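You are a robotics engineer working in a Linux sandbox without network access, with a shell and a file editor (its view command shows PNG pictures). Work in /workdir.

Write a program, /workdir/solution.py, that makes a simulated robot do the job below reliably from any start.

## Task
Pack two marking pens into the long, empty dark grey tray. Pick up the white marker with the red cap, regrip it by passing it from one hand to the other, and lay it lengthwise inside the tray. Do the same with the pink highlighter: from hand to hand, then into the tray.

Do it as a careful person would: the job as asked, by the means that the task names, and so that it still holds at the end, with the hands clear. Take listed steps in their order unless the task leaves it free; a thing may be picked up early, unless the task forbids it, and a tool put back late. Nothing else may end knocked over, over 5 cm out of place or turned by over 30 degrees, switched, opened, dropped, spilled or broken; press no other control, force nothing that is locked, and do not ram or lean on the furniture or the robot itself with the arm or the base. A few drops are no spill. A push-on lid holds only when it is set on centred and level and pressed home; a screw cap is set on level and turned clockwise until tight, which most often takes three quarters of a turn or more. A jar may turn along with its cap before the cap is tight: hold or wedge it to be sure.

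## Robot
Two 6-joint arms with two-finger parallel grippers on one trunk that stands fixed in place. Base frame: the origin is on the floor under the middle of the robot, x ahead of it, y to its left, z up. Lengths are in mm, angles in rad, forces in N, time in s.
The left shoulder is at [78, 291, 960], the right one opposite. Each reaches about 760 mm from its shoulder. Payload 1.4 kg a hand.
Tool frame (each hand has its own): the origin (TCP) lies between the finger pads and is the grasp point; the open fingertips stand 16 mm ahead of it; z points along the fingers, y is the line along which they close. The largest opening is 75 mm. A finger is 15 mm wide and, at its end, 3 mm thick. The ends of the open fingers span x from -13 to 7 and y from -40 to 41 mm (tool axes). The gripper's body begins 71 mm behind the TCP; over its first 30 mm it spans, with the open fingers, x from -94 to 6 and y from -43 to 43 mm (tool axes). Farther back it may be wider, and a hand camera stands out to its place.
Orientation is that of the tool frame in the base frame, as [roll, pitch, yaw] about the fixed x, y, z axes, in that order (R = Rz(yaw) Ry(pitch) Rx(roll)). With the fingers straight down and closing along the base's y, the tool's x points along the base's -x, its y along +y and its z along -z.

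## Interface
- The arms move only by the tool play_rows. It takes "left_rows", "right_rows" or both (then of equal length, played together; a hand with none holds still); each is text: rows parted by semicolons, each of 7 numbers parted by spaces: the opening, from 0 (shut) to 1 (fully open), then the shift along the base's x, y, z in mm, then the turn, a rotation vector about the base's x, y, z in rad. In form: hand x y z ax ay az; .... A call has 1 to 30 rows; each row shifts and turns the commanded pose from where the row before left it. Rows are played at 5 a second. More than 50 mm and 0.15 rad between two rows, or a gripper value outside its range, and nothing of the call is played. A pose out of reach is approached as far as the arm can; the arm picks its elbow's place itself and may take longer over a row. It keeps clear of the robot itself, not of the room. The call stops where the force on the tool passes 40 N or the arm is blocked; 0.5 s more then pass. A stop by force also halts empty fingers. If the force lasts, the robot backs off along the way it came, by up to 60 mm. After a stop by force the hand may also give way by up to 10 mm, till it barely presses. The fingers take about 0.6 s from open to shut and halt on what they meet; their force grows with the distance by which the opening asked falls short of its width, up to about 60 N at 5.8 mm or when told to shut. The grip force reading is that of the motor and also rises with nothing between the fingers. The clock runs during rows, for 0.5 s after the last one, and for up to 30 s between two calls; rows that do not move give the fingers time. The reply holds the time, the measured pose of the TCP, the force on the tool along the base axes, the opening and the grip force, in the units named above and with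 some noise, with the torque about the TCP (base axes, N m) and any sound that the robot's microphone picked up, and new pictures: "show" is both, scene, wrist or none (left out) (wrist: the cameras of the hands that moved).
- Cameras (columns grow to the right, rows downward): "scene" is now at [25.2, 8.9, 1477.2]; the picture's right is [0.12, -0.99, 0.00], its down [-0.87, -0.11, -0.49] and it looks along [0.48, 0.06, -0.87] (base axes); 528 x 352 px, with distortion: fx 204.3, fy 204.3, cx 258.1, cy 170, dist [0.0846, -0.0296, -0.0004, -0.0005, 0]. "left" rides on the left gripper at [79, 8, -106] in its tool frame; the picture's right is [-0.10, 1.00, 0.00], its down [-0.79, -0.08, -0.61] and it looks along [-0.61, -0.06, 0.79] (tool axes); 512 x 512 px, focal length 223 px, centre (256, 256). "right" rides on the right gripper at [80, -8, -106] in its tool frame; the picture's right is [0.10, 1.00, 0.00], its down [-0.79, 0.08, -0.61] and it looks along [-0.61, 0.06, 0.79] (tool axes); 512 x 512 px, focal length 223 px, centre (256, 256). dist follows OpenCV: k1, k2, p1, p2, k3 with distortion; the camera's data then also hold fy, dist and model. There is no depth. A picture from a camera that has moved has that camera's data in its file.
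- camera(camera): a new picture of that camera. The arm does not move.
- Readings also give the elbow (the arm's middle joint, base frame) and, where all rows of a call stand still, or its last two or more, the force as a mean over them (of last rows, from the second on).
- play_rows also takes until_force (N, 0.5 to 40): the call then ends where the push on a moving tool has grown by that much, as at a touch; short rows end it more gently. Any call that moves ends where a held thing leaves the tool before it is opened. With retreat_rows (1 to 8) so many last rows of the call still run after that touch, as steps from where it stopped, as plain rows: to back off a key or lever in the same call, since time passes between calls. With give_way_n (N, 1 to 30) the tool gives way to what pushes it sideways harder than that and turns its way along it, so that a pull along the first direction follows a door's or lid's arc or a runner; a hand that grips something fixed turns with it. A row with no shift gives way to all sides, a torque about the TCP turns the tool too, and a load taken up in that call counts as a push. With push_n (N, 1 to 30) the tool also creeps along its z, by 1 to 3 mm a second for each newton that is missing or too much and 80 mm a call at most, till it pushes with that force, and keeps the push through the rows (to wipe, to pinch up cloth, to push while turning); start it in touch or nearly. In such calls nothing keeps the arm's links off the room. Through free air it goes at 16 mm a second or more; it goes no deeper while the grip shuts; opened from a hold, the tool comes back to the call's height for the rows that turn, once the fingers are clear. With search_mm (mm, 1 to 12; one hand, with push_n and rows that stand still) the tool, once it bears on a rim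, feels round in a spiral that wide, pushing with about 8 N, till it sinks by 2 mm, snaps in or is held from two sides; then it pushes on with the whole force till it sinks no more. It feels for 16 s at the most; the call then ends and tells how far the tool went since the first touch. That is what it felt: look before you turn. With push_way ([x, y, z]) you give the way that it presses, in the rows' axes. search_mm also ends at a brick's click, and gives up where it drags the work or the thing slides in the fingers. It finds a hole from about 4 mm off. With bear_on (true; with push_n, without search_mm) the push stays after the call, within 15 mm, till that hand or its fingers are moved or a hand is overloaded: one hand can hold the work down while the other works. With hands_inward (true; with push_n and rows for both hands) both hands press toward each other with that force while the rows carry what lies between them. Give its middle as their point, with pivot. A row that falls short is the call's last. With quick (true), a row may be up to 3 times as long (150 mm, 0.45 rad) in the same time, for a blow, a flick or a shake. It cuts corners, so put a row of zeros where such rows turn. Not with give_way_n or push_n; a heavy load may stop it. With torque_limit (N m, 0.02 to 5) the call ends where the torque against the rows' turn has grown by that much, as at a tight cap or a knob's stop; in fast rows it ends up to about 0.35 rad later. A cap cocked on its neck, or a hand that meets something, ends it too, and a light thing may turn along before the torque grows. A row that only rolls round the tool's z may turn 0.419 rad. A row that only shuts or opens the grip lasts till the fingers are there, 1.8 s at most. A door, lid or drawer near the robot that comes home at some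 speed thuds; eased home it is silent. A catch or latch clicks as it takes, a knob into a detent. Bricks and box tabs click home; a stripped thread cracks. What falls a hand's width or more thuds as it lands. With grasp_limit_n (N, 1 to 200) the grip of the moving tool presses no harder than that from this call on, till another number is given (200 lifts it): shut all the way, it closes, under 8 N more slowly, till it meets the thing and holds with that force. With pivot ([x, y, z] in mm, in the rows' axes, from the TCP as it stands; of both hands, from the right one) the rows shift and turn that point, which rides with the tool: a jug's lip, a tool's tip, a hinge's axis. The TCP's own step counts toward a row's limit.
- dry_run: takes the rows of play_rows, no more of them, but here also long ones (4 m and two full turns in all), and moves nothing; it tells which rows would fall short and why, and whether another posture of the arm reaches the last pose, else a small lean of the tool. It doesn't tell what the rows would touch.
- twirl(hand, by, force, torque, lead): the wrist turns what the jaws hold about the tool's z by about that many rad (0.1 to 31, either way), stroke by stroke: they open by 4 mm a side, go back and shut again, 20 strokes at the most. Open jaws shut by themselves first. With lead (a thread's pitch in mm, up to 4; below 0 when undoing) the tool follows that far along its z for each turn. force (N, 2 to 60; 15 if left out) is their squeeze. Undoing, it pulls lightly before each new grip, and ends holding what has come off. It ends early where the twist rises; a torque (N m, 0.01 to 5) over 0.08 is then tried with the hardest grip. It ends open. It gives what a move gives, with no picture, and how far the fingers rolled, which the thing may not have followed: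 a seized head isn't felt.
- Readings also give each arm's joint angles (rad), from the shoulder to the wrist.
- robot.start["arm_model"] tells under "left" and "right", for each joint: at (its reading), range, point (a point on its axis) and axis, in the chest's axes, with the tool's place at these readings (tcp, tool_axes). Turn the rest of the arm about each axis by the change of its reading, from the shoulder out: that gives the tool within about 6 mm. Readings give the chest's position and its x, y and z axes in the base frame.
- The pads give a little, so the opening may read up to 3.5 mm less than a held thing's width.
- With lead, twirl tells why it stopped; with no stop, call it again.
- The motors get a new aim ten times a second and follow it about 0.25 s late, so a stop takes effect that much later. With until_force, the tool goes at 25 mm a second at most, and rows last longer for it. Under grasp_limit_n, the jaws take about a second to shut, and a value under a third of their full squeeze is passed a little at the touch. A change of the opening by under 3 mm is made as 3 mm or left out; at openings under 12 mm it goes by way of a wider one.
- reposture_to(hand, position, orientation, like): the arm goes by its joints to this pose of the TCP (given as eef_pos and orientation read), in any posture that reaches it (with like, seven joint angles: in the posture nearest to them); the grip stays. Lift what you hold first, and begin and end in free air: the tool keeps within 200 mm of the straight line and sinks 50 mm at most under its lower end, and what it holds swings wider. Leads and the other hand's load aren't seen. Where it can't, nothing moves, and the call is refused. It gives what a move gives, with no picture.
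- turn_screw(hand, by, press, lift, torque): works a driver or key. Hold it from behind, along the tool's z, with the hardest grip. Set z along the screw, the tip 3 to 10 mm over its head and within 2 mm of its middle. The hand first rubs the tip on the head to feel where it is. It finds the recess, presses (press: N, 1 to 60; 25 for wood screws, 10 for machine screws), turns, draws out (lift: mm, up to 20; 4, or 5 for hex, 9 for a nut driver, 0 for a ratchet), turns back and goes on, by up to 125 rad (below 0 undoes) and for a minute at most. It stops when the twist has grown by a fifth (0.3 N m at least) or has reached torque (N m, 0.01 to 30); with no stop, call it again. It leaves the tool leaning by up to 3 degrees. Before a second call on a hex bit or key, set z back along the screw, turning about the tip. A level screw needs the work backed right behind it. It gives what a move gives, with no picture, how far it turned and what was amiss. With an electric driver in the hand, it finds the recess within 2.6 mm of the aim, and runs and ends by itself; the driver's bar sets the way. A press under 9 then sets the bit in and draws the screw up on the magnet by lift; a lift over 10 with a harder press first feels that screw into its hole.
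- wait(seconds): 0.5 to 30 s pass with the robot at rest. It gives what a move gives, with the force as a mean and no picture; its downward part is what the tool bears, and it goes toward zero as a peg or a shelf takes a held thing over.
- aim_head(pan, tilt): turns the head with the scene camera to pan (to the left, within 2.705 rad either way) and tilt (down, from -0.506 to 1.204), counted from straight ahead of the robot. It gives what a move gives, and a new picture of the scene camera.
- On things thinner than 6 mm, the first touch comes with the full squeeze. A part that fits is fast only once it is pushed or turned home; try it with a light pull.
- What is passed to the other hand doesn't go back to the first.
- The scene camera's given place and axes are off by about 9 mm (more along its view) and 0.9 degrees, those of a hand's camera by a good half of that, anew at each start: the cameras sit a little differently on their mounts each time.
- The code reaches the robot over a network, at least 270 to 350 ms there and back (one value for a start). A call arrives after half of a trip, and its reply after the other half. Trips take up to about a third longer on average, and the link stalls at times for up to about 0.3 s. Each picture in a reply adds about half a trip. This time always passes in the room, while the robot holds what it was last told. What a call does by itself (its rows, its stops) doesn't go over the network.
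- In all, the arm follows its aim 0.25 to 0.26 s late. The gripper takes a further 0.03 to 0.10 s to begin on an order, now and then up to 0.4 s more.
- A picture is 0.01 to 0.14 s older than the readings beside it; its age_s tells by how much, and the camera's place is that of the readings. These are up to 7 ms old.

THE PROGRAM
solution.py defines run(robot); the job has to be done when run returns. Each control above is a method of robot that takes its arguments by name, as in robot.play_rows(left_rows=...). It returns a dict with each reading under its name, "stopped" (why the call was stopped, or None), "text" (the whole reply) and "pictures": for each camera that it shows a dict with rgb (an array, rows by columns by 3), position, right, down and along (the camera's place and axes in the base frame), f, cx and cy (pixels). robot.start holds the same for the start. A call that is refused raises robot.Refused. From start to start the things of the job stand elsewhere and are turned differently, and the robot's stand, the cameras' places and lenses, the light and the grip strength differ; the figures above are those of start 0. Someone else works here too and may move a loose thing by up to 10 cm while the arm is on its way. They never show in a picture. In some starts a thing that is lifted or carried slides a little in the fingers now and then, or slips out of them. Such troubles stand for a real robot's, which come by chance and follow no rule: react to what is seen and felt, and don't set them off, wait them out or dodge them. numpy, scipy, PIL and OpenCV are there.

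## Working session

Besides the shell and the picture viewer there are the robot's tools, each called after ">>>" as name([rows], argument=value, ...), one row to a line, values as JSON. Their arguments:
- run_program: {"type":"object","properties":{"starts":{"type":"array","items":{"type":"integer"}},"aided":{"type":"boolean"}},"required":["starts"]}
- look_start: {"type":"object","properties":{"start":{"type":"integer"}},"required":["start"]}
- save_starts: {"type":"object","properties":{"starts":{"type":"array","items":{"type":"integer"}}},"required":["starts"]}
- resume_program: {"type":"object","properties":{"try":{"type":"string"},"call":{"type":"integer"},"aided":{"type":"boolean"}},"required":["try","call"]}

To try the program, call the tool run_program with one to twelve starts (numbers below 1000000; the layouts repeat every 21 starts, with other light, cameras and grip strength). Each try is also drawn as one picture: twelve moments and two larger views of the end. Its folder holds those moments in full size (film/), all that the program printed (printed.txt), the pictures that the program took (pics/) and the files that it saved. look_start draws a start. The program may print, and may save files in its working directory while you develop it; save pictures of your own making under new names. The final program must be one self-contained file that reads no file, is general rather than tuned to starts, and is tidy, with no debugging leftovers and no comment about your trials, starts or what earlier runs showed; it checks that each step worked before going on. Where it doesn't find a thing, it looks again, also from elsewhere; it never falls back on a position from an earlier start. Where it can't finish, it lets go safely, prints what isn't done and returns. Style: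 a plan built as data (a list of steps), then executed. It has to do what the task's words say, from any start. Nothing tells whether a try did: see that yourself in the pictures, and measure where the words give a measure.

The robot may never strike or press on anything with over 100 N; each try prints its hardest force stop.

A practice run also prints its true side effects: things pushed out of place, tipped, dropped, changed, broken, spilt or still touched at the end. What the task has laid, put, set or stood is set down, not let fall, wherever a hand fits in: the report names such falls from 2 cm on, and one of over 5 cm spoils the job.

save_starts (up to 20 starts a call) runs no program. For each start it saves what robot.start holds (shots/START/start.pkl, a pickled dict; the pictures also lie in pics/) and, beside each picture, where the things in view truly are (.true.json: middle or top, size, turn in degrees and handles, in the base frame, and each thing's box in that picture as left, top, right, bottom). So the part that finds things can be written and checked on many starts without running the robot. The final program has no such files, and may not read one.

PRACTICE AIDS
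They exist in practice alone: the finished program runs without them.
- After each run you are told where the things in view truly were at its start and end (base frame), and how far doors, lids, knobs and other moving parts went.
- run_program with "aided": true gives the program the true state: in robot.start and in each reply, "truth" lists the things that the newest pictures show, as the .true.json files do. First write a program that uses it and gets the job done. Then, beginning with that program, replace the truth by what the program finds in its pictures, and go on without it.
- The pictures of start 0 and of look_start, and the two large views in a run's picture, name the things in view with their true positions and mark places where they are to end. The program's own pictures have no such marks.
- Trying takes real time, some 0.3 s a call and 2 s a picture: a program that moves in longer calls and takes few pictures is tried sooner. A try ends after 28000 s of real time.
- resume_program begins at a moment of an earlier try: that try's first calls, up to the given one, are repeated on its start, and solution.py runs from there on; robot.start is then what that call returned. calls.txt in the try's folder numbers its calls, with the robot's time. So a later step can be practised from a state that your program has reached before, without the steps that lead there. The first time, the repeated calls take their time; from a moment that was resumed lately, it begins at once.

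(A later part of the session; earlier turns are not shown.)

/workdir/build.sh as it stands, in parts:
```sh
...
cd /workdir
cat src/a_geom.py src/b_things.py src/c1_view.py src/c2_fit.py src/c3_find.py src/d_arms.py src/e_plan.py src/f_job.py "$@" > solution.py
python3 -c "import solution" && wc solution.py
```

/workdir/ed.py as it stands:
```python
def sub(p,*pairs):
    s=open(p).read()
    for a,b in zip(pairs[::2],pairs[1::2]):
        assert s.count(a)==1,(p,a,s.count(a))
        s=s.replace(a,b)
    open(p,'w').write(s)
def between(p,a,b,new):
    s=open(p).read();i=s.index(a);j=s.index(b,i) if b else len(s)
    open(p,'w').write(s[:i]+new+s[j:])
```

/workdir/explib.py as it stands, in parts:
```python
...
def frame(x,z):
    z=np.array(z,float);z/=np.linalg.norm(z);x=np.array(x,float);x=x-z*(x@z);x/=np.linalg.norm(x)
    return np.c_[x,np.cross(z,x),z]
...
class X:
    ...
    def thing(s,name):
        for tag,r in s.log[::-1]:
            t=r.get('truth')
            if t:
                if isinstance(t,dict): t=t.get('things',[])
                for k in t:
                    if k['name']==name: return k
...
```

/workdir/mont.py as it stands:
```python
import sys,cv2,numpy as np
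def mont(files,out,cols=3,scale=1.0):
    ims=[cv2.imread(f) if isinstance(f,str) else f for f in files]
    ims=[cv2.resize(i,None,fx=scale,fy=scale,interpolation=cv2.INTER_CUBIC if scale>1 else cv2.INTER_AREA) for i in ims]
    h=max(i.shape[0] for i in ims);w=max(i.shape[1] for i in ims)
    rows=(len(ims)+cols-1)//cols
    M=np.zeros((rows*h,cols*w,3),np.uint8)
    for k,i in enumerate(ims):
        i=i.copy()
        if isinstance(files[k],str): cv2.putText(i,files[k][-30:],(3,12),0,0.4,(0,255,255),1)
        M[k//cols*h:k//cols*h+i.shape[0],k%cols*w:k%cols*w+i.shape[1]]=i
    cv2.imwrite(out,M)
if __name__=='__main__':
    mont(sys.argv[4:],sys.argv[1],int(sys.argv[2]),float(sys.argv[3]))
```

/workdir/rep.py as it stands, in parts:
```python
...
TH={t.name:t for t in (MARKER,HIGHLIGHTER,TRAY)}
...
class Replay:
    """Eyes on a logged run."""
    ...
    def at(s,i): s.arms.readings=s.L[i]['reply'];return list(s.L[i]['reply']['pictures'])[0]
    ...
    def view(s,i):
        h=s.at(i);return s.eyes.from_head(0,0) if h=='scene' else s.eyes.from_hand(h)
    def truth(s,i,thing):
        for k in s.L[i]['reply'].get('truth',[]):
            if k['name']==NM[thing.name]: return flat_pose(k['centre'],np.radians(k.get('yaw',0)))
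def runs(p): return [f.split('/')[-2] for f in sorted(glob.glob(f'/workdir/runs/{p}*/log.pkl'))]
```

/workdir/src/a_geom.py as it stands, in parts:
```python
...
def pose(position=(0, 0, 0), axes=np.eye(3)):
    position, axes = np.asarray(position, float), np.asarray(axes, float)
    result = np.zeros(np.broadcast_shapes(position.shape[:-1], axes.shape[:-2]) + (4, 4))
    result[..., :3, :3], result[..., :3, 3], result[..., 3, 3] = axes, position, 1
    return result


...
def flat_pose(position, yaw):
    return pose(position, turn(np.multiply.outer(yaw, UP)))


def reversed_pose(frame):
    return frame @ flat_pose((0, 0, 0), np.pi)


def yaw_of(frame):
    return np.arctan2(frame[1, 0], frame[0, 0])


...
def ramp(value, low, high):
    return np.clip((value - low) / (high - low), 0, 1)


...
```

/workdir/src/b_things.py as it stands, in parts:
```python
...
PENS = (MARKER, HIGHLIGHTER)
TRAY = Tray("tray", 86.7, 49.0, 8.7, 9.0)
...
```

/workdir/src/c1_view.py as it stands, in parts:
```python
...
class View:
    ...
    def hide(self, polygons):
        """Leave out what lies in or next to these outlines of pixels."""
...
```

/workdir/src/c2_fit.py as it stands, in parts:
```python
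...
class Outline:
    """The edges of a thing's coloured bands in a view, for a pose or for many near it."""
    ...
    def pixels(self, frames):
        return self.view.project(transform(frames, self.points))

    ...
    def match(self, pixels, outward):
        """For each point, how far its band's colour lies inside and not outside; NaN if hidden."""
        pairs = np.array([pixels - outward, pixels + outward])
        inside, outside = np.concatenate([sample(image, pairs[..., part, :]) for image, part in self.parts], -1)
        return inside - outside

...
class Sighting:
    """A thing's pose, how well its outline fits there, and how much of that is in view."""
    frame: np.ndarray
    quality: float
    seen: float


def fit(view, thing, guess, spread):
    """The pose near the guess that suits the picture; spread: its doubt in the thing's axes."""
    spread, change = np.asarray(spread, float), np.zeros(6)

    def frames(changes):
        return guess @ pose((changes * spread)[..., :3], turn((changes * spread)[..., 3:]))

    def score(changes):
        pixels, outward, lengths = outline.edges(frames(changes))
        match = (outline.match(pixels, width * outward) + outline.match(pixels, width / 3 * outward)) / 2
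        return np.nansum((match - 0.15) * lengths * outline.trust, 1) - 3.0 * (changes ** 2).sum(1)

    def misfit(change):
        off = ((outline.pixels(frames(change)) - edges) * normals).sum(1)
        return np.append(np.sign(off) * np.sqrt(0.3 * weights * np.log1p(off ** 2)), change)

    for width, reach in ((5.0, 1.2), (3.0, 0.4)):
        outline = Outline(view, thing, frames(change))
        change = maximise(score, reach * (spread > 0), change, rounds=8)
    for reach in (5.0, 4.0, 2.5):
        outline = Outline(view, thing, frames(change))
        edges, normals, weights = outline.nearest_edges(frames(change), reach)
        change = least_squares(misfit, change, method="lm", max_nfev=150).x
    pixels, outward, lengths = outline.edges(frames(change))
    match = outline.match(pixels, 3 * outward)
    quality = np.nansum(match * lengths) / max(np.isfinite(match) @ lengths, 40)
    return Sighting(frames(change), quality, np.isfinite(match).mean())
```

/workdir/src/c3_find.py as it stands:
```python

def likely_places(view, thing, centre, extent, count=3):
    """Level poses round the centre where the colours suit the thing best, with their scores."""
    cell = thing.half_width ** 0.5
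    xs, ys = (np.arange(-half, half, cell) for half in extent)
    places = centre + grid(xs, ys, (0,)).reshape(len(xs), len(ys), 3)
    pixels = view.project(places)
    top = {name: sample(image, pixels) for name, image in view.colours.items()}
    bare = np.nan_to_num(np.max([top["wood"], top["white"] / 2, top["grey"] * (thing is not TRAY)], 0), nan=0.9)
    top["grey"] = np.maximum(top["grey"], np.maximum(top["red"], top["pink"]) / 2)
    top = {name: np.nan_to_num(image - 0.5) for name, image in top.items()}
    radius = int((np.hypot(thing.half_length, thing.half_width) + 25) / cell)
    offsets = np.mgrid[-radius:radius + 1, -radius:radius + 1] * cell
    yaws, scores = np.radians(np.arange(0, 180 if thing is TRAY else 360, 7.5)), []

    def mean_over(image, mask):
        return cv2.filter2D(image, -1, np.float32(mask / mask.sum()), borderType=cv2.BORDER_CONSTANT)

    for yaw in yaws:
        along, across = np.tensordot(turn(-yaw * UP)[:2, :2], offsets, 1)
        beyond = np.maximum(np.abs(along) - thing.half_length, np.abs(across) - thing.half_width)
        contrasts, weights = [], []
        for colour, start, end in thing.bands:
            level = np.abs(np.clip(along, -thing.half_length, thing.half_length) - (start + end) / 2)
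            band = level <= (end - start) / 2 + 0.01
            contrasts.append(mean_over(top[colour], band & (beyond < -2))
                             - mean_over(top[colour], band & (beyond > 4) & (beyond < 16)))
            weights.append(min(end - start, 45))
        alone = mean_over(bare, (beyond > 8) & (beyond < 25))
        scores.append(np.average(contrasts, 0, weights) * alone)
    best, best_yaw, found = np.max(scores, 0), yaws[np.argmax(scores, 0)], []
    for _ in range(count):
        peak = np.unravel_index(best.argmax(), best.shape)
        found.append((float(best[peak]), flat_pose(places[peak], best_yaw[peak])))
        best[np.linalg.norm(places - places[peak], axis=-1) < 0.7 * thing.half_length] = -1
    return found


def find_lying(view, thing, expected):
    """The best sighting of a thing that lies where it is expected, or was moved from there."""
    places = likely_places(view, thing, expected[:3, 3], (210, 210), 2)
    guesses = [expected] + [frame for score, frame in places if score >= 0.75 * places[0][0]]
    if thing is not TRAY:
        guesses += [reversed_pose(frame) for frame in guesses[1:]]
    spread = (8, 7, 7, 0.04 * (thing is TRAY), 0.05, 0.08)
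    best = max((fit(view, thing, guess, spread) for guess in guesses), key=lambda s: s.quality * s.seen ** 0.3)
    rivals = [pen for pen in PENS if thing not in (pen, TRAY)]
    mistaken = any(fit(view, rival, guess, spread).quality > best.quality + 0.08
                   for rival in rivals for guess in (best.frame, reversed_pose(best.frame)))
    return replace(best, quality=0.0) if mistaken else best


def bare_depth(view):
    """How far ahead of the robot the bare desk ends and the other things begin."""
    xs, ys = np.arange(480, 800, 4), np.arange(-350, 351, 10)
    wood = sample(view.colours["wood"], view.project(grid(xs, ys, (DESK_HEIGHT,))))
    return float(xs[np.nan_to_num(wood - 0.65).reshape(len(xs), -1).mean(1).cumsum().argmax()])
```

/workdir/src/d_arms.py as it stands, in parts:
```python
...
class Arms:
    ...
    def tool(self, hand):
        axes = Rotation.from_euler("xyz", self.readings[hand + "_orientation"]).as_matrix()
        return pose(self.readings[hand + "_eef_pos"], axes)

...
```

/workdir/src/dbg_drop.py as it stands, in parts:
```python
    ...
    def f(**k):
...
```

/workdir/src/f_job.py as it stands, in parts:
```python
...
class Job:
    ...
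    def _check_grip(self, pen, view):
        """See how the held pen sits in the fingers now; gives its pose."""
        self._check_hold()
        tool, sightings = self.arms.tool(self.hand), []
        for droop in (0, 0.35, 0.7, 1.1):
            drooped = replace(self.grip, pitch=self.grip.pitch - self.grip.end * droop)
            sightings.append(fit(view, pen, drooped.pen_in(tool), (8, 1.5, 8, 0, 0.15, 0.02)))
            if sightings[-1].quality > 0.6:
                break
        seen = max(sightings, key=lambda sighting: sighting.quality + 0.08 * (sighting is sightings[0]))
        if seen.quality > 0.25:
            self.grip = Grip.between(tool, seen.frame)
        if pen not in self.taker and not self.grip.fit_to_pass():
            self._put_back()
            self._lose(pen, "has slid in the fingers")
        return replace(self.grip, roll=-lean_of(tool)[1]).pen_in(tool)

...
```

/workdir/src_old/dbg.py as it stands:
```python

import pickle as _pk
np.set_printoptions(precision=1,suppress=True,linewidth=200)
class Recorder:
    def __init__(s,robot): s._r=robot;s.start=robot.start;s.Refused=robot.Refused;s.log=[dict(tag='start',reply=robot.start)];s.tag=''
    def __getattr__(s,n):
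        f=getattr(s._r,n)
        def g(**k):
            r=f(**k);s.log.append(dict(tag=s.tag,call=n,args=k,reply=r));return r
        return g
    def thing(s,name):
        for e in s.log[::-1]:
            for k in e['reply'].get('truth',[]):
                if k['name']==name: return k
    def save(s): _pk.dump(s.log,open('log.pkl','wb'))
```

```bash
cd /workdir && cat w17.py && cat rep.py && cat src/dbg.py && cat ed.py && ls runs | tail -40
```

```text
from rep import *
from mont import mont
ims=[]
for a in sys.argv[1:]:
    run,i=a.split(':');R=Replay(run);i=int(i);e=R.L[i];v=R.view(i);h=R.at(i)
    if 'lay' in e['tag']: n,vf,F,q=e['fits'][0];v.hide([Outline(v,TH[n],F).pixels(F)])
    t=R.truth(i,TRAY);im=e['reply']['pictures'][h]['rgb'][...,::-1].copy()
    for (s,F),c in zip(likely_places(v,TRAY,t[:3,3],(210,210),3)+[(0,t)],((0,255,0),(255,255,0),(255,0,0),(0,0,255))):
        f=fit(v,TRAY,F,(8,7,7,.04,.05,.08));print(a,'%.2f'%s,F[:2,3],np.degrees(yaw_of(F)).round(),'->',f.frame[:3,3],np.degrees(yaw_of(f.frame)).round(),'%.2f %.2f'%(f.quality,f.seen))
        for u in Outline(v,TRAY,F).pixels(F): cv2.circle(im,tuple(np.int32(np.clip(u,-9,999))),1,c,-1)
    m=np.nan_to_num(np.stack([v.colours['grey'],v.colours['wood']*.5,v.colours['grey']],-1),nan=.3)
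    ims+=[im[:340],np.uint8(m*255)[:340]]
mont(ims,'v/a.png',4,.75)
import pickle,sys,glob,time
for _f in sorted(glob.glob('/workdir/src/[a-f][0-9_]*.py')): exec(compile(open(_f).read(),_f,'exec'))
np.set_printoptions(precision=1,suppress=True,linewidth=220)
TH={t.name:t for t in (MARKER,HIGHLIGHTER,TRAY)}
NM={'white marker':'marker pen','pink highlighter':'highlighter','tray':'craft stick tray'}
class Replay:
    """Eyes on a logged run."""
    def __init__(s,run):
        s.L=pickle.load(open(f'/workdir/runs/{run}/log.pkl','rb'));s.start=s.L[0]['reply']
        s.arms=Arms(s);s.eyes=Eyes(s,s.arms);s.arms.picture=lambda h:s.arms.readings['pictures'][h]
        for i,e in enumerate(s.L):
            if e['tag']=='calibrate' and e['reply']['pictures']: s.eyes.calibrate(s.at(i))
    def at(s,i): s.arms.readings=s.L[i]['reply'];return list(s.L[i]['reply']['pictures'])[0]
    def aim_head(s,**k): return s.arms.readings
    def view(s,i):
        h=s.at(i);return s.eyes.from_head(0,0) if h=='scene' else s.eyes.from_hand(h)
    def truth(s,i,thing):
        for k in s.L[i]['reply'].get('truth',[]):
            if k['name']==NM[thing.name]: return flat_pose(k['centre'],np.radians(k.get('yaw',0)))
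def runs(p): return [f.split('/')[-2] for f in sorted(glob.glob(f'/workdir/runs/{p}*/log.pkl'))]

import pickle as _pk,sys as _sys
np.set_printoptions(precision=1,suppress=True,linewidth=200)
_LOG=[];_TXT=[]
def _say(*a): _TXT.append(' '.join(map(str,a)))
def _tag():
    f=_sys._getframe();n=[]
    while f:
        if isinstance(f.f_locals.get('self'),Job) and f.f_code.co_name[0]!='<': n.append(f.f_code.co_name)
        f=f.f_back
    return '/'.join(n[::-1])
def _ps(F): return '%s yaw %.0f tilt %.0f'%(F[:3,3],np.degrees(yaw_of(F)),np.degrees(np.arcsin(F[2,0])))
class Recorder:
    def __init__(s,robot): s._r=robot;s.start=robot.start;s.Refused=robot.Refused;_LOG.append(dict(tag='start',reply=robot.start,fits=[]))
    def __getattr__(s,n):
        f=getattr(s._r,n)
        def g(**k):
            r=f(**k);_LOG.append(dict(tag=_tag(),call=n,args=k,reply={**_LOG[-1]['reply'],**r},fits=[]));i=len(_LOG)-1
            if n=='play_rows':
                h='left' if 'left_rows' in k else 'right';T=pose(r[h+'_eef_pos'],Rotation.from_euler('xyz',r[h+'_orientation']).as_matrix())
                _say(i,r['time'],_tag(),h[0],T[:3,3],np.degrees(lean_of(T)).round(),'F',r[h+'_force'],'gap',r[h+'_finger_gap'],r['stopped'] or '',[v for kk,v in r.items() if 'sound' in kk or 'hear' in kk] or '')
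            if r['pictures']:
                _say('      ',*([i,k] if n!='play_rows' else []),['%s %d %d %d y%s t%s'%(t['name'][:4],*t['centre'],t.get('yaw'),t.get('tilt')) for t in r.get('truth',[]) if t['name'] in('marker pen','highlighter','craft stick tray')] or '')
            return r
        return g
_fit,_find,_places,_run=fit,find_lying,likely_places,run
_deep=[0]
def _rec(kind,view,thing,guess,s):
    _LOG[-1]['fits'].append((thing.name,view.frame,s.frame,s.quality));r=_LOG[-1]['reply'];h=list(r['pictures'])[0];x=''
    if h!='scene' and thing is not TRAY:
        T=pose(r[h+'_eef_pos'],Rotation.from_euler('xyz',r[h+'_orientation']).as_matrix());g=Grip.between(T,s.frame)
        x='| off %.0f pitch %.0f depth %.1f y %.1f'%(g.offset,np.degrees(g.pitch),g.depth,transform(inverse(T)@s.frame,[(g.offset*np.cos(g.facing),0,0)])[0,1])
        tr=[f for f in _LOG[-1]['fits'] if f[0]=='tray']
        if tr: x='| in tray '+_ps(inverse(tr[-1][2])@s.frame)
    _say('      ',kind,thing.name[:5],_ps(s.frame),'d',(s.frame-guess)[:3,3],'q %.2f seen %.2f'%(s.quality,s.seen),x)
def fit(view,thing,guess,spread):
    s=_fit(view,thing,guess,spread)
    if not _deep[0]: _rec('fit',view,thing,guess,s)
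    return s
def find_lying(view,thing,expected):
    _deep[0]=1;s=_find(view,thing,expected);_deep[0]=0;_rec('find',view,thing,expected,s);return s
def likely_places(view,thing,*a):
    f=_places(view,thing,*a)
    if not _deep[0]:
        _LOG[-1]['fits'].append((thing.name,view.frame,f[0][1],f[0][0]));_say('       places',thing.name,*['%.2f %s;'%(s,_ps(F)) for s,F in f],a[1])
    return f
_init=Setback.__init__
def _sb(self,*a,**k): _say('!!! SETBACK',a[0]);_init(self,*a,**k)
Setback.__init__=_sb
def run(robot):
    try: _run(Recorder(robot))
    finally:
        _pk.dump(_LOG,open('log.pkl','wb'));open('trace.txt','w').write('\n'.join(_TXT)+'\n');_LOG.clear();_TXT.clear()
def sub(p,*pairs):
    s=open(p).read()
    for a,b in zip(pairs[::2],pairs[1::2]):
        assert s.count(a)==1,(p,a,s.count(a))
        s=s.replace(a,b)
    open(p,'w').write(s)
def between(p,a,b,new):
    s=open(p).read();i=s.index(a);j=s.index(b,i) if b else len(s)
    open(p,'w').write(s[:i]+new+s[j:])
010_start16
010_start18
010_start19
010_start20
010_start21
010_start9
011_start20
011_start40
011_start41
011_start42
011_start43
011_start44
011_start45
011_start46
011_start47
011_start48
011_start49
011_start9
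012_start49
012_start50
012_start51
012_start52
012_start53
012_start54
012_start55
012_start56
012_start57
012_start58
012_start59
012_start60
013_start58
013_start63
013_start64
013_start65
013_start67
013_start68
013_start70
013_start72
013_start73
013_start77
```

```bash
cd /workdir && cat > w18.py <<'EOF'
from rep import *
from multiprocessing import Pool
def one(run):
    R=Replay(run);out=[];rng=np.random.default_rng(1)
    for i,e in enumerate(R.L):
        tr=[f for f in e['fits'] if f[0]=='tray']
        if not tr or not('lay_in' in e['tag'] or 'inspect' in e['tag']): continue
        h=R.at(i)
        if R.arms.tool(h)[2,3]<825: continue
        v=R.view(i)
        if 'lay' in e['tag']:
            n,vf,F,q=e['fits'][0];v.hide([Outline(v,TH[n],F).pixels(F)])
        t=R.truth(i,TRAY)
        if t is None: continue
        ref=fit(v,TRAY,t,(15,15,10,.05,.05,.08))
        a=rng.uniform(0,6.28);exp=flat_pose(t[:3,3]+90*np.array([np.cos(a),np.sin(a),0]),yaw_of(t)+rng.normal()*.05)
        s=find_lying(v,TRAY,exp)
        d=np.linalg.norm((s.frame-ref.frame)[:3,3]);dy=abs((np.degrees(yaw_of(s.frame)-yaw_of(t))+90)%180-90)
        out.append((run,i,round(d),round(dy),round(s.quality,2),round(s.seen,2),round(ref.quality,2),round(ref.seen,2)))
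    return out
if __name__=='__main__':
    rs=sum((runs(p) for p in sys.argv[1:]),[])
    with Pool(2) as P: o=sum(P.map(one,rs),[])
    bad=[x for x in o if x[2]>15 or x[3]>10]
    print(len(o),len(bad));[print(b) for b in bad]
    print('good q',np.round(np.sort([x[4] for x in o if x not in bad])[:12],2).tolist())
EOF
export OMP_NUM_THREADS=1 OPENBLAS_NUM_THREADS=1; time python3 w18.py 010 011 012 013
```

```text
206 10
('010_start12', 42, 114, 87, np.float32(0.32), np.float64(0.76), np.float32(0.61), np.float64(0.75))
('010_start12', 50, 50, 89, np.float32(0.24), np.float64(0.9), np.float32(0.66), np.float64(1.0))
('011_start41', 34, 48, 89, np.float32(0.27), np.float64(1.0), np.float32(0.72), np.float64(0.82))
('011_start41', 42, 73, 87, np.float32(0.35), np.float64(1.0), np.float32(0.81), np.float64(1.0))
('012_start54', 37, 100, 87, np.float32(0.31), np.float64(0.81), np.float32(0.66), np.float64(0.79))
('012_start54', 45, 47, 87, np.float32(0.21), np.float64(1.0), np.float32(0.67), np.float64(1.0))
('013_start64', 106, 22, 2, np.float32(0.57), np.float64(1.0), np.float32(0.76), np.float64(1.0))
('013_start77', 49, 65, 82, np.float32(0.46), np.float64(0.73), np.float32(0.77), np.float64(0.99))
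('013_start77', 65, 212, 79, np.float32(0.7), np.float64(1.0), np.float32(0.75), np.float64(0.73))
('013_start77', 77, 180, 12, np.float32(0.46), np.float64(0.64), np.float32(0.64), np.float64(1.0))
good q [0.5199999809265137, 0.5400000214576721, 0.5699999928474426, 0.6100000143051147, 0.6100000143051147, 0.6200000047683716, 0.6299999952316284, 0.6499999761581421, 0.6600000262260437, 0.6600000262260437, 0.6600000262260437, 0.6600000262260437]
real	1m13.582s
user	2m18.001s
sys	0m3.546s
```

```bash
cd /workdir && python3 w17.py 011_start41:42 012_start54:45 013_start77:65 013_start77:77
```

```text
011_start41:42 0.36 [602. -46.] 120.0 -> [597.9 -60.1 757.3] 124.0 0.35 1.00
011_start41:42 0.36 [504. -88.] 128.0 -> [483.8 -59.2 754.5] 125.0 0.32 1.00
011_start41:42 0.18 [539. -32.] 128.0 -> [539.6 -12.6 769.3] 126.0 0.32 0.97
011_start41:42 0.00 [525. -46.] 37.0 -> [525.7 -62.8 774.2] 35.0 0.81 1.00
012_start54:45 0.30 [ 573. -177.] 172.0 -> [ 576.5 -169.1  755. ] 176.0 0.31 1.00
012_start54:45 0.18 [531. -51.] 172.0 -> [522.  -49.9 753.9] 177.0 0.21 1.00
012_start54:45 0.15 [ 510. -163.] 158.0 -> [ 518.3 -161.3  753.9] 176.0 0.30 1.00
012_start54:45 0.00 [538. -58.] 84.0 -> [546.9 -65.9 758.5] 86.0 0.26 0.74
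013_start77:65 0.35 [594. -92.] 7.0 -> [575.8 -82.5 751.6] -3.0 0.17 1.00
013_start77:65 0.23 [622. -29.] 75.0 -> [603.8 -37.7 759.2] 78.0 0.45 0.83
013_start77:65 0.18 [776. -71.] 165.0 -> [781.5 -66.8 759.8] 177.0 0.64 1.00
013_start77:65 0.00 [573. -29.] 79.0 -> [580.8 -41.6 769.8] 76.0 0.75 0.73
013_start77:77 0.28 [ 564. -114.] 158.0 -> [ 541.8 -110.5  746.1] 164.0 0.30 1.00
013_start77:77 0.20 [578.  -9.] 150.0 -> [565.2  -6.5 758.5] 162.0 0.21 1.00
013_start77:77 0.17 [ 753. -114.] 150.0 -> [ 771.3 -114.7  761.2] 166.0 0.29 0.79
013_start77:77 0.00 [571. -30.] 79.0 -> [582.2 -43.2 769.7] 76.0 0.64 1.00
```

View /workdir/v/a.png

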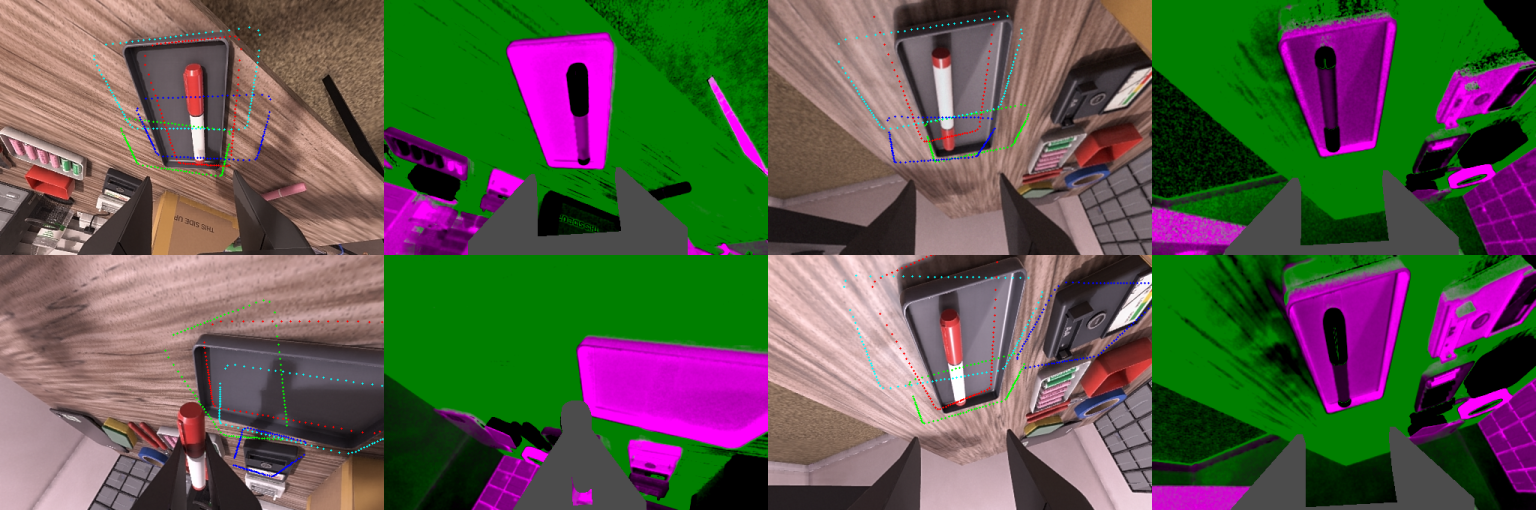

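```bash
cd /workdir && python3 - <<'EOF'
from ed import *
sub('src/c3_find.py',
'''    radius = int((np.hypot(thing.half_length, thing.half_width) + 25) / cell)
''','''    # From close by, a small error in the camera's height makes the thing look larger.
    margin = 35 * thing.half_width / max(view.frame[2, 3] - centre[2], 120)
    radius = int((np.hypot(thing.half_length, thing.half_width) + margin + 25) / cell)
''',
'''        contrasts, weights = [], []
''','''        outside, contrasts, weights = beyond - margin, [], []
''',
'''band & (beyond > 4) & (beyond < 16)))''','''band & (outside > 3.5) & (outside < 15.5)))''',
'''(beyond > 8) & (beyond < 25))''','''(outside > 7.5) & (outside < 24.5))''')
EOF
export OMP_NUM_THREADS=1 OPENBLAS_NUM_THREADS=1; time python3 w18.py 010 011 012 013
```

```text
206 1
('010_start12', 42, 112, 87, np.float32(0.31), np.float64(0.77), np.float32(0.61), np.float64(0.75))
good q [0.5199999809265137, 0.5899999737739563, 0.6000000238418579, 0.6100000143051147, 0.6200000047683716, 0.6299999952316284, 0.6399999856948853, 0.6499999761581421, 0.6600000262260437, 0.6600000262260437, 0.6600000262260437, 0.6600000262260437]
real	1m11.395s
user	2m15.573s
sys	0m3.120s
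```

```bash
cd /workdir && python3 w17.py 010_start12:42 010_start12:50; cat w11.py
```

```text
010_start12:42 0.33 [ 526. -183.] 0.0 -> [ 524.7 -179.4  754.3] -3.0 0.30 0.76
010_start12:42 0.30 [547. -50.] 165.0 -> [525.6 -49.2 758. ] 177.0 0.21 0.95
010_start12:42 0.25 [ 582. -148.] 90.0 -> [ 564.5 -152.2  753. ] 88.0 0.40 0.72
010_start12:42 0.00 [540. -57.] 84.0 -> [548.5 -89.6 765.7] 85.0 0.27 0.75
010_start12:50 0.39 [ 553. -136.] 90.0 -> [ 544.2 -120.1  757.1] 86.0 0.38 1.00
010_start12:50 0.26 [ 525. -192.] 0.0 -> [ 521.6 -181.6  744.4] -3.0 0.31 1.00
010_start12:50 0.24 [553. -73.] 90.0 -> [549.8 -82.6 779.1] 86.0 0.66 1.00
010_start12:50 0.00 [539. -59.] 84.0 -> [551.  -66.9 778.6] 86.0 0.53 0.75
# search benchmark: head views of saved starts and logged runs, and close looks
from rep import *
import json
from multiprocessing import Pool
def head(v,truth):
    out=[];fd=bare_depth(v)
    for th in (TRAY,MARKER,HIGHLIGHTER):
        t=truth(th)
        if t is None: continue
        r=(fd-350)/2;f=likely_places(v,th,np.array([350+r,0,750+th.half_height]),(r,700))
        good=[s for s,F in f if np.linalg.norm((F-t)[:2,3])<45];bad=[s for s,F in f if np.linalg.norm((F-t)[:2,3])>=90]
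        out.append((th.name,max(good,default=0),max(bad,default=0),f[0][1][:3,0]@t[:3,0]))
    return out
def job(run):
    R=Replay(run);H=[];C=[]
    for i,e in enumerate(R.L):
        if e.get('call')=='aim_head' and not H: H=[(run,*x) for x in head(R.view(i),lambda th:R.truth(i,th))]
        elif e['fits'] and (e['tag'] in('pick_up/_close_in','grasp/_close_in','inspect')):
            v=R.view(i)
            for n,vf,F,q in e['fits']:
                th=TH[n];s=find_lying(v,th,shifted(on_desk(th,F),(30,-40,0)));d=(inverse(F)@s.frame)
                C.append((run,i,n,q,s.quality,np.linalg.norm(d[:3,3]),d[0,0] if th is not TRAY else 1))
    return H,C
with Pool(2) as P: o=P.map(job,[r for p in sys.argv[1:] for r in runs(p)])
H=[x for h,c in o for x in h];C=[x for h,c in o for x in c]
for n in TH:
    a=np.array([x[2:] for x in H if x[1]==n]);print(n,'true min/med %.2f %.2f  false max %.2f  margin min %.2f  reversed %d'%(a[:,0].min(),np.median(a[:,0]),a[:,1].max(),(a[:,0]-a[:,1]).min(),(a[:,2]<0).sum()))
    a=np.array([x[3:] for x in C if x[2]==n]);print('   close n',len(a),'q old',np.percentile(a[:,0]*100,[0,5,50]),'new',np.percentile(a[:,1]*100,[0,5,50]),'moved',np.percentile(a[:,2],[50,95,100]),'flips',(a[:,3]<0).sum())
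for x in C:
    if x[4]<0.55 or x[5]>7 or x[6]<0: print(x[:3],np.round(x[3:],2).tolist())
```

View /workdir/v/a.png

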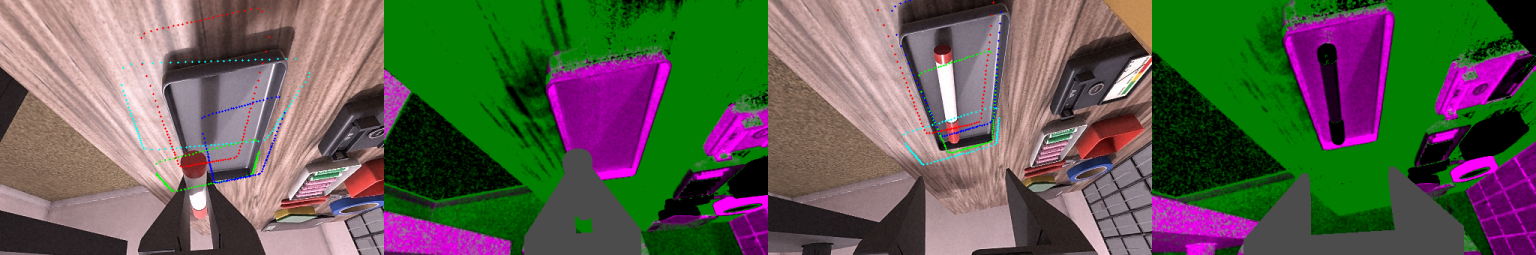

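```bash
cd /workdir && python3 - <<'EOF'
from ed import *
between('src/c3_find.py','def find_lying','def bare_depth','''def find_lying(view, thing, expected):
    """The best sighting of a thing that lies where it is expected, or was moved from there."""
    places = likely_places(view, thing, expected[:3, 3], (210, 210))
    guesses = [frame for score, frame in places if score >= 0.7 * places[0][0]]
    if thing is TRAY:
        guesses += [pose(frame[:3, 3], expected[:3, :3]) for frame in guesses]
        return best_fit(view, thing, [expected, *guesses], (14, 10, 9, 0.04, 0.05, 0.08))
    spread = (8, 7, 7, 0, 0.05, 0.08)
    best = best_fit(view, thing, [expected, *guesses[:2], *map(reversed_pose, guesses[:2])], spread)
    other_pen = next(pen for pen in PENS if pen is not thing)
    rival = best_fit(view, other_pen, [best.frame, reversed_pose(best.frame)], spread)
    return replace(best, quality=0.0) if rival.quality > best.quality + 0.08 else best


''')
sub('src/c3_find.py','''def likely_places(view, thing, centre, extent, count=3):''','''def best_fit(view, thing, guesses, spread):
    return max((fit(view, thing, guess, spread) for guess in guesses), key=lambda sighting: sighting.worth)


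def likely_places(view, thing, centre, extent, count=3):''')
sub('src/c2_fit.py','''    seen: float
''','''    seen: float

    @property
    def worth(self):
        return self.quality * self.seen ** 0.3
''')
sub('src/f_job.py','''            if sightings[-1].quality > 0.6:
                break
        seen = max(sightings, key=lambda sighting: sighting.quality + 0.08 * (sighting is sightings[0]))
        if seen.quality > 0.25:
''','''            if sightings[-1].worth > 0.5:
                break
        seen = max(sightings, key=lambda sighting: sighting.worth + 0.07 * (sighting is sightings[0]))
        if seen.worth > 0.21:
''')
EOF
export OMP_NUM_THREADS=1 OPENBLAS_NUM_THREADS=1; time python3 w18.py 010 011 012 013
python3 - <<'EOF'
import re,glob,numpy as np
a=[]
for f in glob.glob('/workdir/runs/01[123]*/trace.txt'):
    L=open(f).read().split('\n');tag=''
    for l in L:
        m=re.match(r'\d+ [\d.]+ (\S+)',l)
        if m: tag=m[1];k=0
        m=re.search(r' fit (white|pink).* q ([\d.-]+) seen ([\d.]+) \| off (\S+)',l)
        if m and (tag in('lift','take_over') or 'lay_in' in tag):
            if k==0:a.append((float(m[2]),float(m[3]),float(m[4])))
            k+=1
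a=np.array(a);w=a[:,0]*a[:,1]**.3
for n,s in (('near',a[:,2]>0),('far',a[:,2]<0)): print(n,s.sum(),np.percentile(a[s,0],[0,5,25,50]),np.percentile(a[s,1],[0,5,25,50]),np.percentile(w[s],[0,5,25,50]))
EOF
```

```text
206 0
good q [0.5, 0.5899999737739563, 0.6100000143051147, 0.6100000143051147, 0.6100000143051147, 0.6200000047683716, 0.6299999952316284, 0.6399999856948853, 0.6499999761581421, 0.6600000262260437, 0.6600000262260437, 0.6600000262260437]
near 169 [0.14 0.48 0.61 0.7 ] [0.05  0.374 0.45  0.48 ] [0.11090609 0.35298606 0.48440663 0.56272686]
far 140 [0.1  0.68 0.81 0.87] [0.59 0.63 0.66 0.69] [0.08787675 0.60545488 0.72414447 0.77983328]
real	1m26.435s
user	2m46.228s
sys	0m2.837s
```

```bash
cd /workdir && python3 - <<'EOF'
import re,glob,numpy as np
for f in sorted(glob.glob('/workdir/runs/01[0123]*/trace.txt')):
    L=open(f).read().split('\n');tag=''
    for l in L:
        m=re.match(r'(\d+) [\d.]+ (\S+)',l)
        if m: tag=m[1]+' '+m[2]
        m=re.search(r' (fit|find) .* q ([\d.-]+) seen ([\d.]+)',l)
        if m and float(m[3])<0.32: print(f.split('/')[-2],tag,l.strip())
EOF
```

```text
010_start11 71 lay_in_tray/_close_in find white [525.1  54.7 773.1] yaw -99 tilt -0 d [-1.9 -3.2 -0.2] q 1.00 seen 0.12 | in tray [-2.9 18.   9.5] yaw -178 tilt 1
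010_start13 73 lay_in_tray/_close_in fit pink  [487.2 -41.7 801.6] yaw -89 tilt -7 d [ 0.1 -0.7  2.8] q 1.00 seen 0.26 | off 23 pitch -9 depth 15.3 y -0.2
011_start44 68 lay_in_tray/_close_in fit pink  [543.6  12.2 788. ] yaw -89 tilt 18 d [  0.6 -12.5   1. ] q 0.49 seen 0.05 | off 25 pitch -54 depth 2.0 y -0.4
011_start46 124 lay_in_tray/_close_in fit pink  [516.6  48.1 828.3] yaw 97 tilt -25 d [  2.9 -12.2  -5.7] q 0.75 seen 0.07 | off 18 pitch -60 depth -8.0 y -1.0
012_start52 72 lay_in_tray/_close_in fit pink  [542.2 -37.6 774.8] yaw -116 tilt 34 d [ -6.1 -19.2   3.3] q 0.73 seen 0.08 | off 11 pitch -56 depth -4.4 y -1.8
012_start56 18 grasp/_close_in find tray [505.   -9.6 751.4] yaw 80 tilt 1 d [-13.   -2.6  -7.3] q 0.76 seen 0.24
012_start58 165 grasp/_close_in find pink  [ 648.4 -241.6  758.5] yaw 50 tilt -0 d [157.3  63.7   0.2] q 0.32 seen 0.23 | off 128 pitch -5 depth -90.6 y -80.2
013_start58 102 lay_in_tray/_close_in fit pink  [538.8 -60.6 815.2] yaw -97 tilt 23 d [ 0.1 -8.4  4.1] q 0.56 seen 0.05 | off 11 pitch -56 depth -4.2 y -1.4
013_start58 104 lay_in_tray/_close_in fit pink  [541.8 -45.2 803.8] yaw -97 tilt 23 d [ 1.3 -0.8  0.7] q 0.61 seen 0.06 | off 10 pitch -56 depth -3.8 y -1.5
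```

```bash
cd /workdir && python3 - <<'EOF'
from ed import *
sub('src/c2_fit.py','''    seen: float

    @property
    def worth(self):
        return self.quality * self.seen ** 0.3
''','''    seen: float
''','''    quality = np.nansum(match * lengths) / max(np.isfinite(match) @ lengths, 40)
    return Sighting(frames(change), quality, np.isfinite(match).mean())
''','''    visible = np.isfinite(match)
    quality = np.nansum(match * lengths) / max(visible @ lengths, 40) * ramp(visible.mean(), 0.1, 0.2)
    return Sighting(frames(change), quality, visible.mean())
''')
sub('src/c3_find.py','''    return max((fit(view, thing, guess, spread) for guess in guesses), key=lambda sighting: sighting.worth)
''','''    sightings = [fit(view, thing, guess, spread) for guess in guesses]
    return max(sightings, key=lambda sighting: sighting.quality * sighting.seen ** 0.3)
''')
sub('src/f_job.py','''            if sightings[-1].worth > 0.5:
                break
        seen = max(sightings, key=lambda sighting: sighting.worth + 0.07 * (sighting is sightings[0]))
        if seen.worth > 0.21:
''','''            if sightings[-1].quality > 0.6:
                break
        seen = max(sightings, key=lambda sighting: sighting.quality + 0.08 * (sighting is sightings[0]))
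        if seen.quality > 0.25:
''')
EOF
for x in "011_start46 124" "012_start52 72" "013_start58 102"; do set -- $x; echo == $x; grep -n -B14 -A12 "^$2 " runs/$1/trace.txt | cut -c1-170 | cut -d- -f2-; done; python3 show.py 011_start46:124 012_start52:72 013_start58:102
```

```text
== 011_start46 124
       ['mark 486 36 763 y-85.0 t179', 'craf 496 37 759 y-86.0 t0', 'high 520 43 762 y94.0 t144']
       find pink  [524.1  42.2 770.1] yaw 96 tilt 3 d [ 1.3 -7.4 11.8] q 0.77 seen 1.00 | off 21 pitch -30 depth -25.7 y 0.6
       find tray [500.   39.2 763.9] yaw 96 tilt 2 d [  5.2 -13.6   4.3] q 0.71 seen 0.78 
       find white [491.2  26.  771.2] yaw -80 tilt 5 d [ 4.8 -4.3  4.6] q 0.90 seen 0.59 | in tray [-11.8   9.9   8. ] yaw -176 tilt 7
118 340.9 grasp r [527.4   6.1 775. ] [ 96.  -5. -34.] F [-6.5, -2.0, 3.2] gap 26.6  
119 341.9 grasp r [527.4   6.2 775. ] [ 96.  -5. -34.] F [-6.2, -2.9, 4.3] gap 26.6  
       ['mark 487 37 762 y-85.0 t179', 'craf 496 38 759 y-85.0 t0', 'high 521 44 762 y94.0 t144']
       fit pink  [524.3  40.2 769.4] yaw 96 tilt 3 d [ 0.2 -1.9 -0.7] q 0.76 seen 0.96 | off 27 pitch -31 depth 6.5 y 0.2
120 343.8 grasp/_shut r [528.9   7.6 774.7] [ 96.  -6. -34.] F [-0.8, -1.2, 3.0] gap 14.6  
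121 346.2 lift/_rise r [528.5   6.6 831.9] [ 95.  -6. -34.] F [10.7, 4.7, -0.9] gap 14.6  
122 347.3 lift r [528.4   6.6 831.6] [ 95.  -6. -34.] F [2.7, 2.6, -1.5] gap 14.6  
       ['mark 497 39 762 y-84.0 t145', 'craf 504 40 759 y-85.0 t0', 'high 523 44 817 y93.0 t151']
       fit pink  [526.8  39.6 827. ] yaw 95 tilt 3 d [ 1.1 -1.1  0.8] q 0.62 seen 0.43 | off 26 pitch -32 depth 7.9 y -0.8
123 349.8 lay_in_tray/_close_in r [516.7  27.1 856.4] [ 98.  -4. -35.] F [-10.8, -6.3, -0.6] gap 14.6  
4. -35.] F [-6.7, -3.4, -1.8] gap 14.6  
       ['mark 497 39 762 y-84.0 t145', 'craf 504 40 759 y-85.0 t0', 'high 511 63 844 y96.0 t149']
       fit pink  [513.   60.7 851.1] yaw 98 tilt 3 d [ 0.7  0.7 -1.4] q 0.59 seen 0.43 | off 26 pitch -32 depth 6.6 y -0.5
       fit pink  [512.8  60.2 848.6] yaw 98 tilt 0 d [ 0.1 -1.5  5.3] q 0.57 seen 0.44 | off 26 pitch -35 depth 5.4 y -0.3
       fit pink  [516.6  48.1 828.3] yaw 97 tilt -25 d [  2.9 -12.2  -5.7] q 0.75 seen 0.07 | off 18 pitch -60 depth -8.0 y -1.0
       find tray [508.2  46.1 765.4] yaw 98 tilt 1 d [13.5 -6.7  6.7] q 0.72 seen 0.71 
       find white [499.8  42.4 769.9] yaw -82 tilt -1 d [ 3.5 -0.5  3.4] q 0.93 seen 0.80 | in tray [-2.4  8.7  4.7] yaw -180 tilt -0
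125 355.6 lay_in_tray/_close_in r [529.3  19.7 833.2] [ 98.  -6. -36.] F [-4.9, -1.7, -0.9] gap 14.6  
126 356.7 lay_in_tray/_close_in r [529.3  19.6 833.2] [ 98.  -6. -36.] F [-4.7, -1.2, -0.4] gap 14.6  
       ['mark 497 39 762 y-84.0 t145', 'craf 504 40 759 y-85.0 t0', 'high 522 58 821 y96.0 t150']
       fit pink  [529.   42.5 806.2] yaw 96 tilt -23 d [-0.2  1.8  1.1] q 0.58 seen 0.47 | off 19 pitch -58 depth -6.8 y -0.4
       fit pink  [530.8  38.5 794.7] yaw 94 tilt -34 d [ 0.5  3.6 -6.9] q 0.29 seen 0.97 | off 23 pitch -70 depth -14.7 y -0.4
       fit pink  [533.4  30.  778.5] yaw 90 tilt -54 d [  2.    1.7 -21.7] q 0.21 seen 0.96 | off -35 pitch 90 depth 22.4 y -0.2
== 012_start52 72
64 169.0 take_over/_close_in r [441.3 179.6 831.8] [  6.  63. -32.] F [-3.1, -3.9, 2.1] gap 44.1  
       ['mark 514 -5 764 y-111.0 t126', 'craf 531 -14 759 y69.0 t0', 'high 474 179 823 y-179.0 t94']
       fit pink  [472.1 182.3 827.2] yaw -180 tilt -2 d [-1.   0.7  0.8] q 0.55 seen 1.00 | off 25 pitch -25 depth 9.7 y -4.1
65 170.9 take_over/_shut r [441.  179.2 828.4] [  5.  63. -31.] F [-2.5, -3.1, 2.5] gap 15.6  
66 172.3 free_first_hand l [507.  186.5 828.3] [  0. -62.  -9.] F [1.4, -0.1, -1.9] gap 35.9  
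67 174.7 free_first_hand/_back_off l [496.3 245.5 862.8] [  1. -62.  -9.] F [-2.8, -2.1, -0.5] gap 35.9  
68 179.4 free_first_hand/_park l [283.1 450.  951. ] [ 0. -0. -1.] F [2.9, 0.6, 0.7] gap 74.9  
69 185.4 lay_in_tray/_close_in r [536.6 -21.4 842.1] [ 68.  -1. -26.] F [1.4, 0.2, -0.9] gap 15.6  
70 186.5 lay_in_tray/_close_in r [536.6 -21.5 842.1] [ 68.  -1. -26.] F [1.3, 1.0, -1.0] gap 15.6  
       ['mark 514 -5 764 y-111.0 t126', 'craf 531 -14 759 y69.0 t0', 'high 547 9 835 y-111.0 t157']
       fit pink  [549.4   9.6 837. ] yaw -111 tilt -2 d [ 1.3  2.6 -0.6] q 0.62 seen 0.50 | off 28 pitch -24 depth 8.5 y -0.4
       find tray [534.8 -11.  761.1] yaw 69 tilt -2 d [ 6.  -7.2  2.4] q 0.88 seen 0.56 
       find white [514.5  -7.5 767.4] yaw -112 tilt 1 d [ 0.7 -5.7 -4.9] q 0.95 seen 0.74 | in tray [-4.2 20.2  6.1] yaw 179 tilt -1
71 191.1 lay_in_tray/_close_in r [533.  -45.7 799. ] [ 69. -10. -22.] F [6.0, 3.0, -1.2] gap 15.6  
45.7 799. ] [ 69. -10. -22.] F [5.6, 2.7, -1.4] gap 15.6  
       ['mark 514 -5 764 y-111.0 t126', 'craf 531 -14 759 y69.0 t0', 'high 546 -18 789 y-110.0 t166']
       fit pink  [545.7 -15.9 791.8] yaw -111 tilt 3 d [-0.1 -0.7  0.3] q 0.60 seen 0.50 | off 28 pitch -25 depth 9.0 y -0.5
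       fit pink  [545.7 -15.9 791.8] yaw -111 tilt 3 d [-2.  -0.8 10.5] q 0.59 seen 0.50 | off 28 pitch -25 depth 9.0 y -0.5
       fit pink  [542.2 -37.6 774.8] yaw -116 tilt 34 d [ -6.1 -19.2   3.3] q 0.73 seen 0.08 | off 11 pitch -56 depth -4.4 y -1.8
       fit tray [531.4 -13.3 763.3] yaw 68 tilt -1 d [-3.4 -2.3  2.2] q 0.70 seen 0.69 
       find white [513.2  -4.5 767.2] yaw -112 tilt 0 d [ 2.2  5.1 -1.6] q 0.92 seen 0.51 | in tray [ 1.3 20.1  4.5] yaw 180 tilt -1
73 197.1 lay_in_tray/_close_in r [540.8 -36.6 832.7] [ 68.  -2. -33.] F [-0.7, 0.3, -2.3] gap 15.6  
74 198.1 lay_in_tray/_close_in r [540.9 -36.6 832.8] [ 68.  -2. -33.] F [-0.5, 0.4, -1.7] gap 15.6  
       ['mark 514 -5 764 y-111.0 t126', 'craf 531 -14 759 y69.0 t0', 'high 551 -6 830 y-110.0 t157']
       fit pink  [548.5 -23.2 810. ] yaw -111 tilt 24 d [ 1.3 -0.9 -0.6] q 0.55 seen 0.52 | off 11 pitch -57 depth -5.1 y -1.8
       fit pink  [546.5 -29.5 800.9] yaw -111 tilt 34 d [ 0.5 -4.1 -7.4] q 0.75 seen 0.97 | off 11 pitch -68 depth -14.2 y -2.0
       fit tray [532.3 -18.8 761.9] yaw 69 tilt -0 d [ 0.9 -5.5 -1.3] q 0.92 seen 0.57 
== 013_start58 102
       fit pink  [524.1 -60.3 822.1] yaw -101 tilt 3 d [-3.  -6.6  2.6] q 0.14 seen 0.46 | off 29 pitch -26 depth 9.9 y 0.2
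       fit pink  [522.  -74.9 801.3] yaw -101 tilt 31 d [ -4.9 -21.   -5.1] q 0.37 seen 0.94 | off 20 pitch -53 depth -3.1 y -0.7
       fit pink  [521.2 -83.5 801.7] yaw -102 tilt 35 d [ -4.5 -24.9   7.5] q 0.39 seen 0.97 | off 12 pitch -58 depth -6.0 y -1.5
       fit pink  [520.8 -76.7 795.8] yaw -101 tilt 37 d [-2.5 -8.3 12.4] q 0.20 seen 0.96 | off 21 pitch -60 depth -6.3 y -0.0
99 276.1 lay_in_tray/_close_in r [537.  -73.9 896.7] [ 80.  -4. -35.] F [0.8, 0.9, -2.6] gap 15.2  
100 277.1 lay_in_tray/_close_in r [537.1 -73.9 896.9] [ 80.  -4. -35.] F [0.7, 0.4, -2.3] gap 15.2  
       ['mark 500 -34 764 y82.0 t126', 'craf 517 -35 759 y83.0 t0', 'high 543 -37 870 y-101.0 t118']
       fit pink  [544.1 -49.9 871.5] yaw -101 tilt 22 d [ 2.4  7.9 -1.4] q 0.54 seen 0.97 | off 20 pitch -57 depth -4.5 y -1.1
       fit pink  [543.6 -54.1 861.3] yaw -102 tilt 33 d [ 2.5  7.8 -9.2] q 0.18 seen 0.93 | off 23 pitch -68 depth -11.5 y -0.7
       fit pink  [537.  -62.3 879.6] yaw -108 tilt 66 d [-3.2  4.3 10.1] q 0.15 seen 0.66 | off -5 pitch 80 depth -2.0 y 3.2
       fit pink  [537.3 -69.5 876.4] yaw -138 tilt 84 d [-1.9  2.3  5.9] q 0.09 seen 0.65 | off -6 pitch 60 depth 3.8 y 1.9
       find tray [517.  -46.1 759.9] yaw 81 tilt -2 d [-3.3 -1.6  1.2] q 0.84 seen 0.74 
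       find white [499.6 -39.  760.2] yaw 80 tilt -1 d [-3.3  2.8 -7.7] q 0.92 seen 1.00 | in tray [ 4.5 18.2 -0.2] yaw -1 tilt 1
101 281.6 lay_in_tray/_close_in r [535.8 -76.2 837.2] [ 81.   2. -33.] F [-2.5, 0.5, 1.5] gap 15.2  
76.3 837.1] [ 81.   2. -33.] F [-3.1, -0.8, 0.3] gap 15.2  
       ['mark 500 -34 764 y82.0 t126', 'craf 517 -35 759 y83.0 t0', 'high 539 -41 810 y-97.0 t123']
       fit pink  [538.8 -60.6 815.2] yaw -97 tilt 23 d [ 0.1 -8.4  4.1] q 0.56 seen 0.05 | off 11 pitch -56 depth -4.2 y -1.4
       fit pink  [538.1 -59.4 806.4] yaw -97 tilt 30 d [ 0.3 -2.   0.5] q 0.22 seen 0.94 | off 17 pitch -64 depth -9.7 y -0.8
       fit pink  [533.2 -76.  807.5] yaw -97 tilt 63 d [ -3.4 -12.1   4.5] q 0.05 seen 0.78 | off -11 pitch 84 depth 13.8 y 1.8
       fit pink  [535.1 -71.8 815.5] yaw 41 tilt 87 d [-0.3  0.3 12.9] q 0.09 seen 0.66 | off -8 pitch 54 depth 2.6 y 0.7
       fit tray [517.3 -40.  757.3] yaw 81 tilt -2 d [ 0.3  6.1 -2.6] q 0.71 seen 0.84 
       find white [500.2 -37.2 759.4] yaw 80 tilt -1 d [ 0.2 -4.4  2. ] q 0.78 seen 0.96 | in tray [ 0.1 17.4  1.7] yaw -1 tilt 1
103 287.8 lay_in_tray/_close_in r [538.7 -60.1 825.2] [ 81.   2. -33.] F [-3.6, -1.3, 0.8] gap 15.2  
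104 288.8 lay_in_tray/_close_in r [538.7 -60.1 825.1] [ 81.   2. -33.] F [-4.4, -2.5, 0.0] gap 15.2  
       ['mark 500 -34 764 y82.0 t126', 'craf 517 -35 759 y83.0 t0', 'high 544 -27 797 y-98.0 t123']
       fit pink  [541.8 -45.2 803.8] yaw -97 tilt 23 d [ 1.3 -0.8  0.7] q 0.61 seen 0.06 | off 10 pitch -56 depth -3.8 y -1.5
       fit tray [516.  -37.1 757.8] yaw 81 tilt -2 d [-1.4  2.9  0.4] q 0.68 seen 0.84 
```

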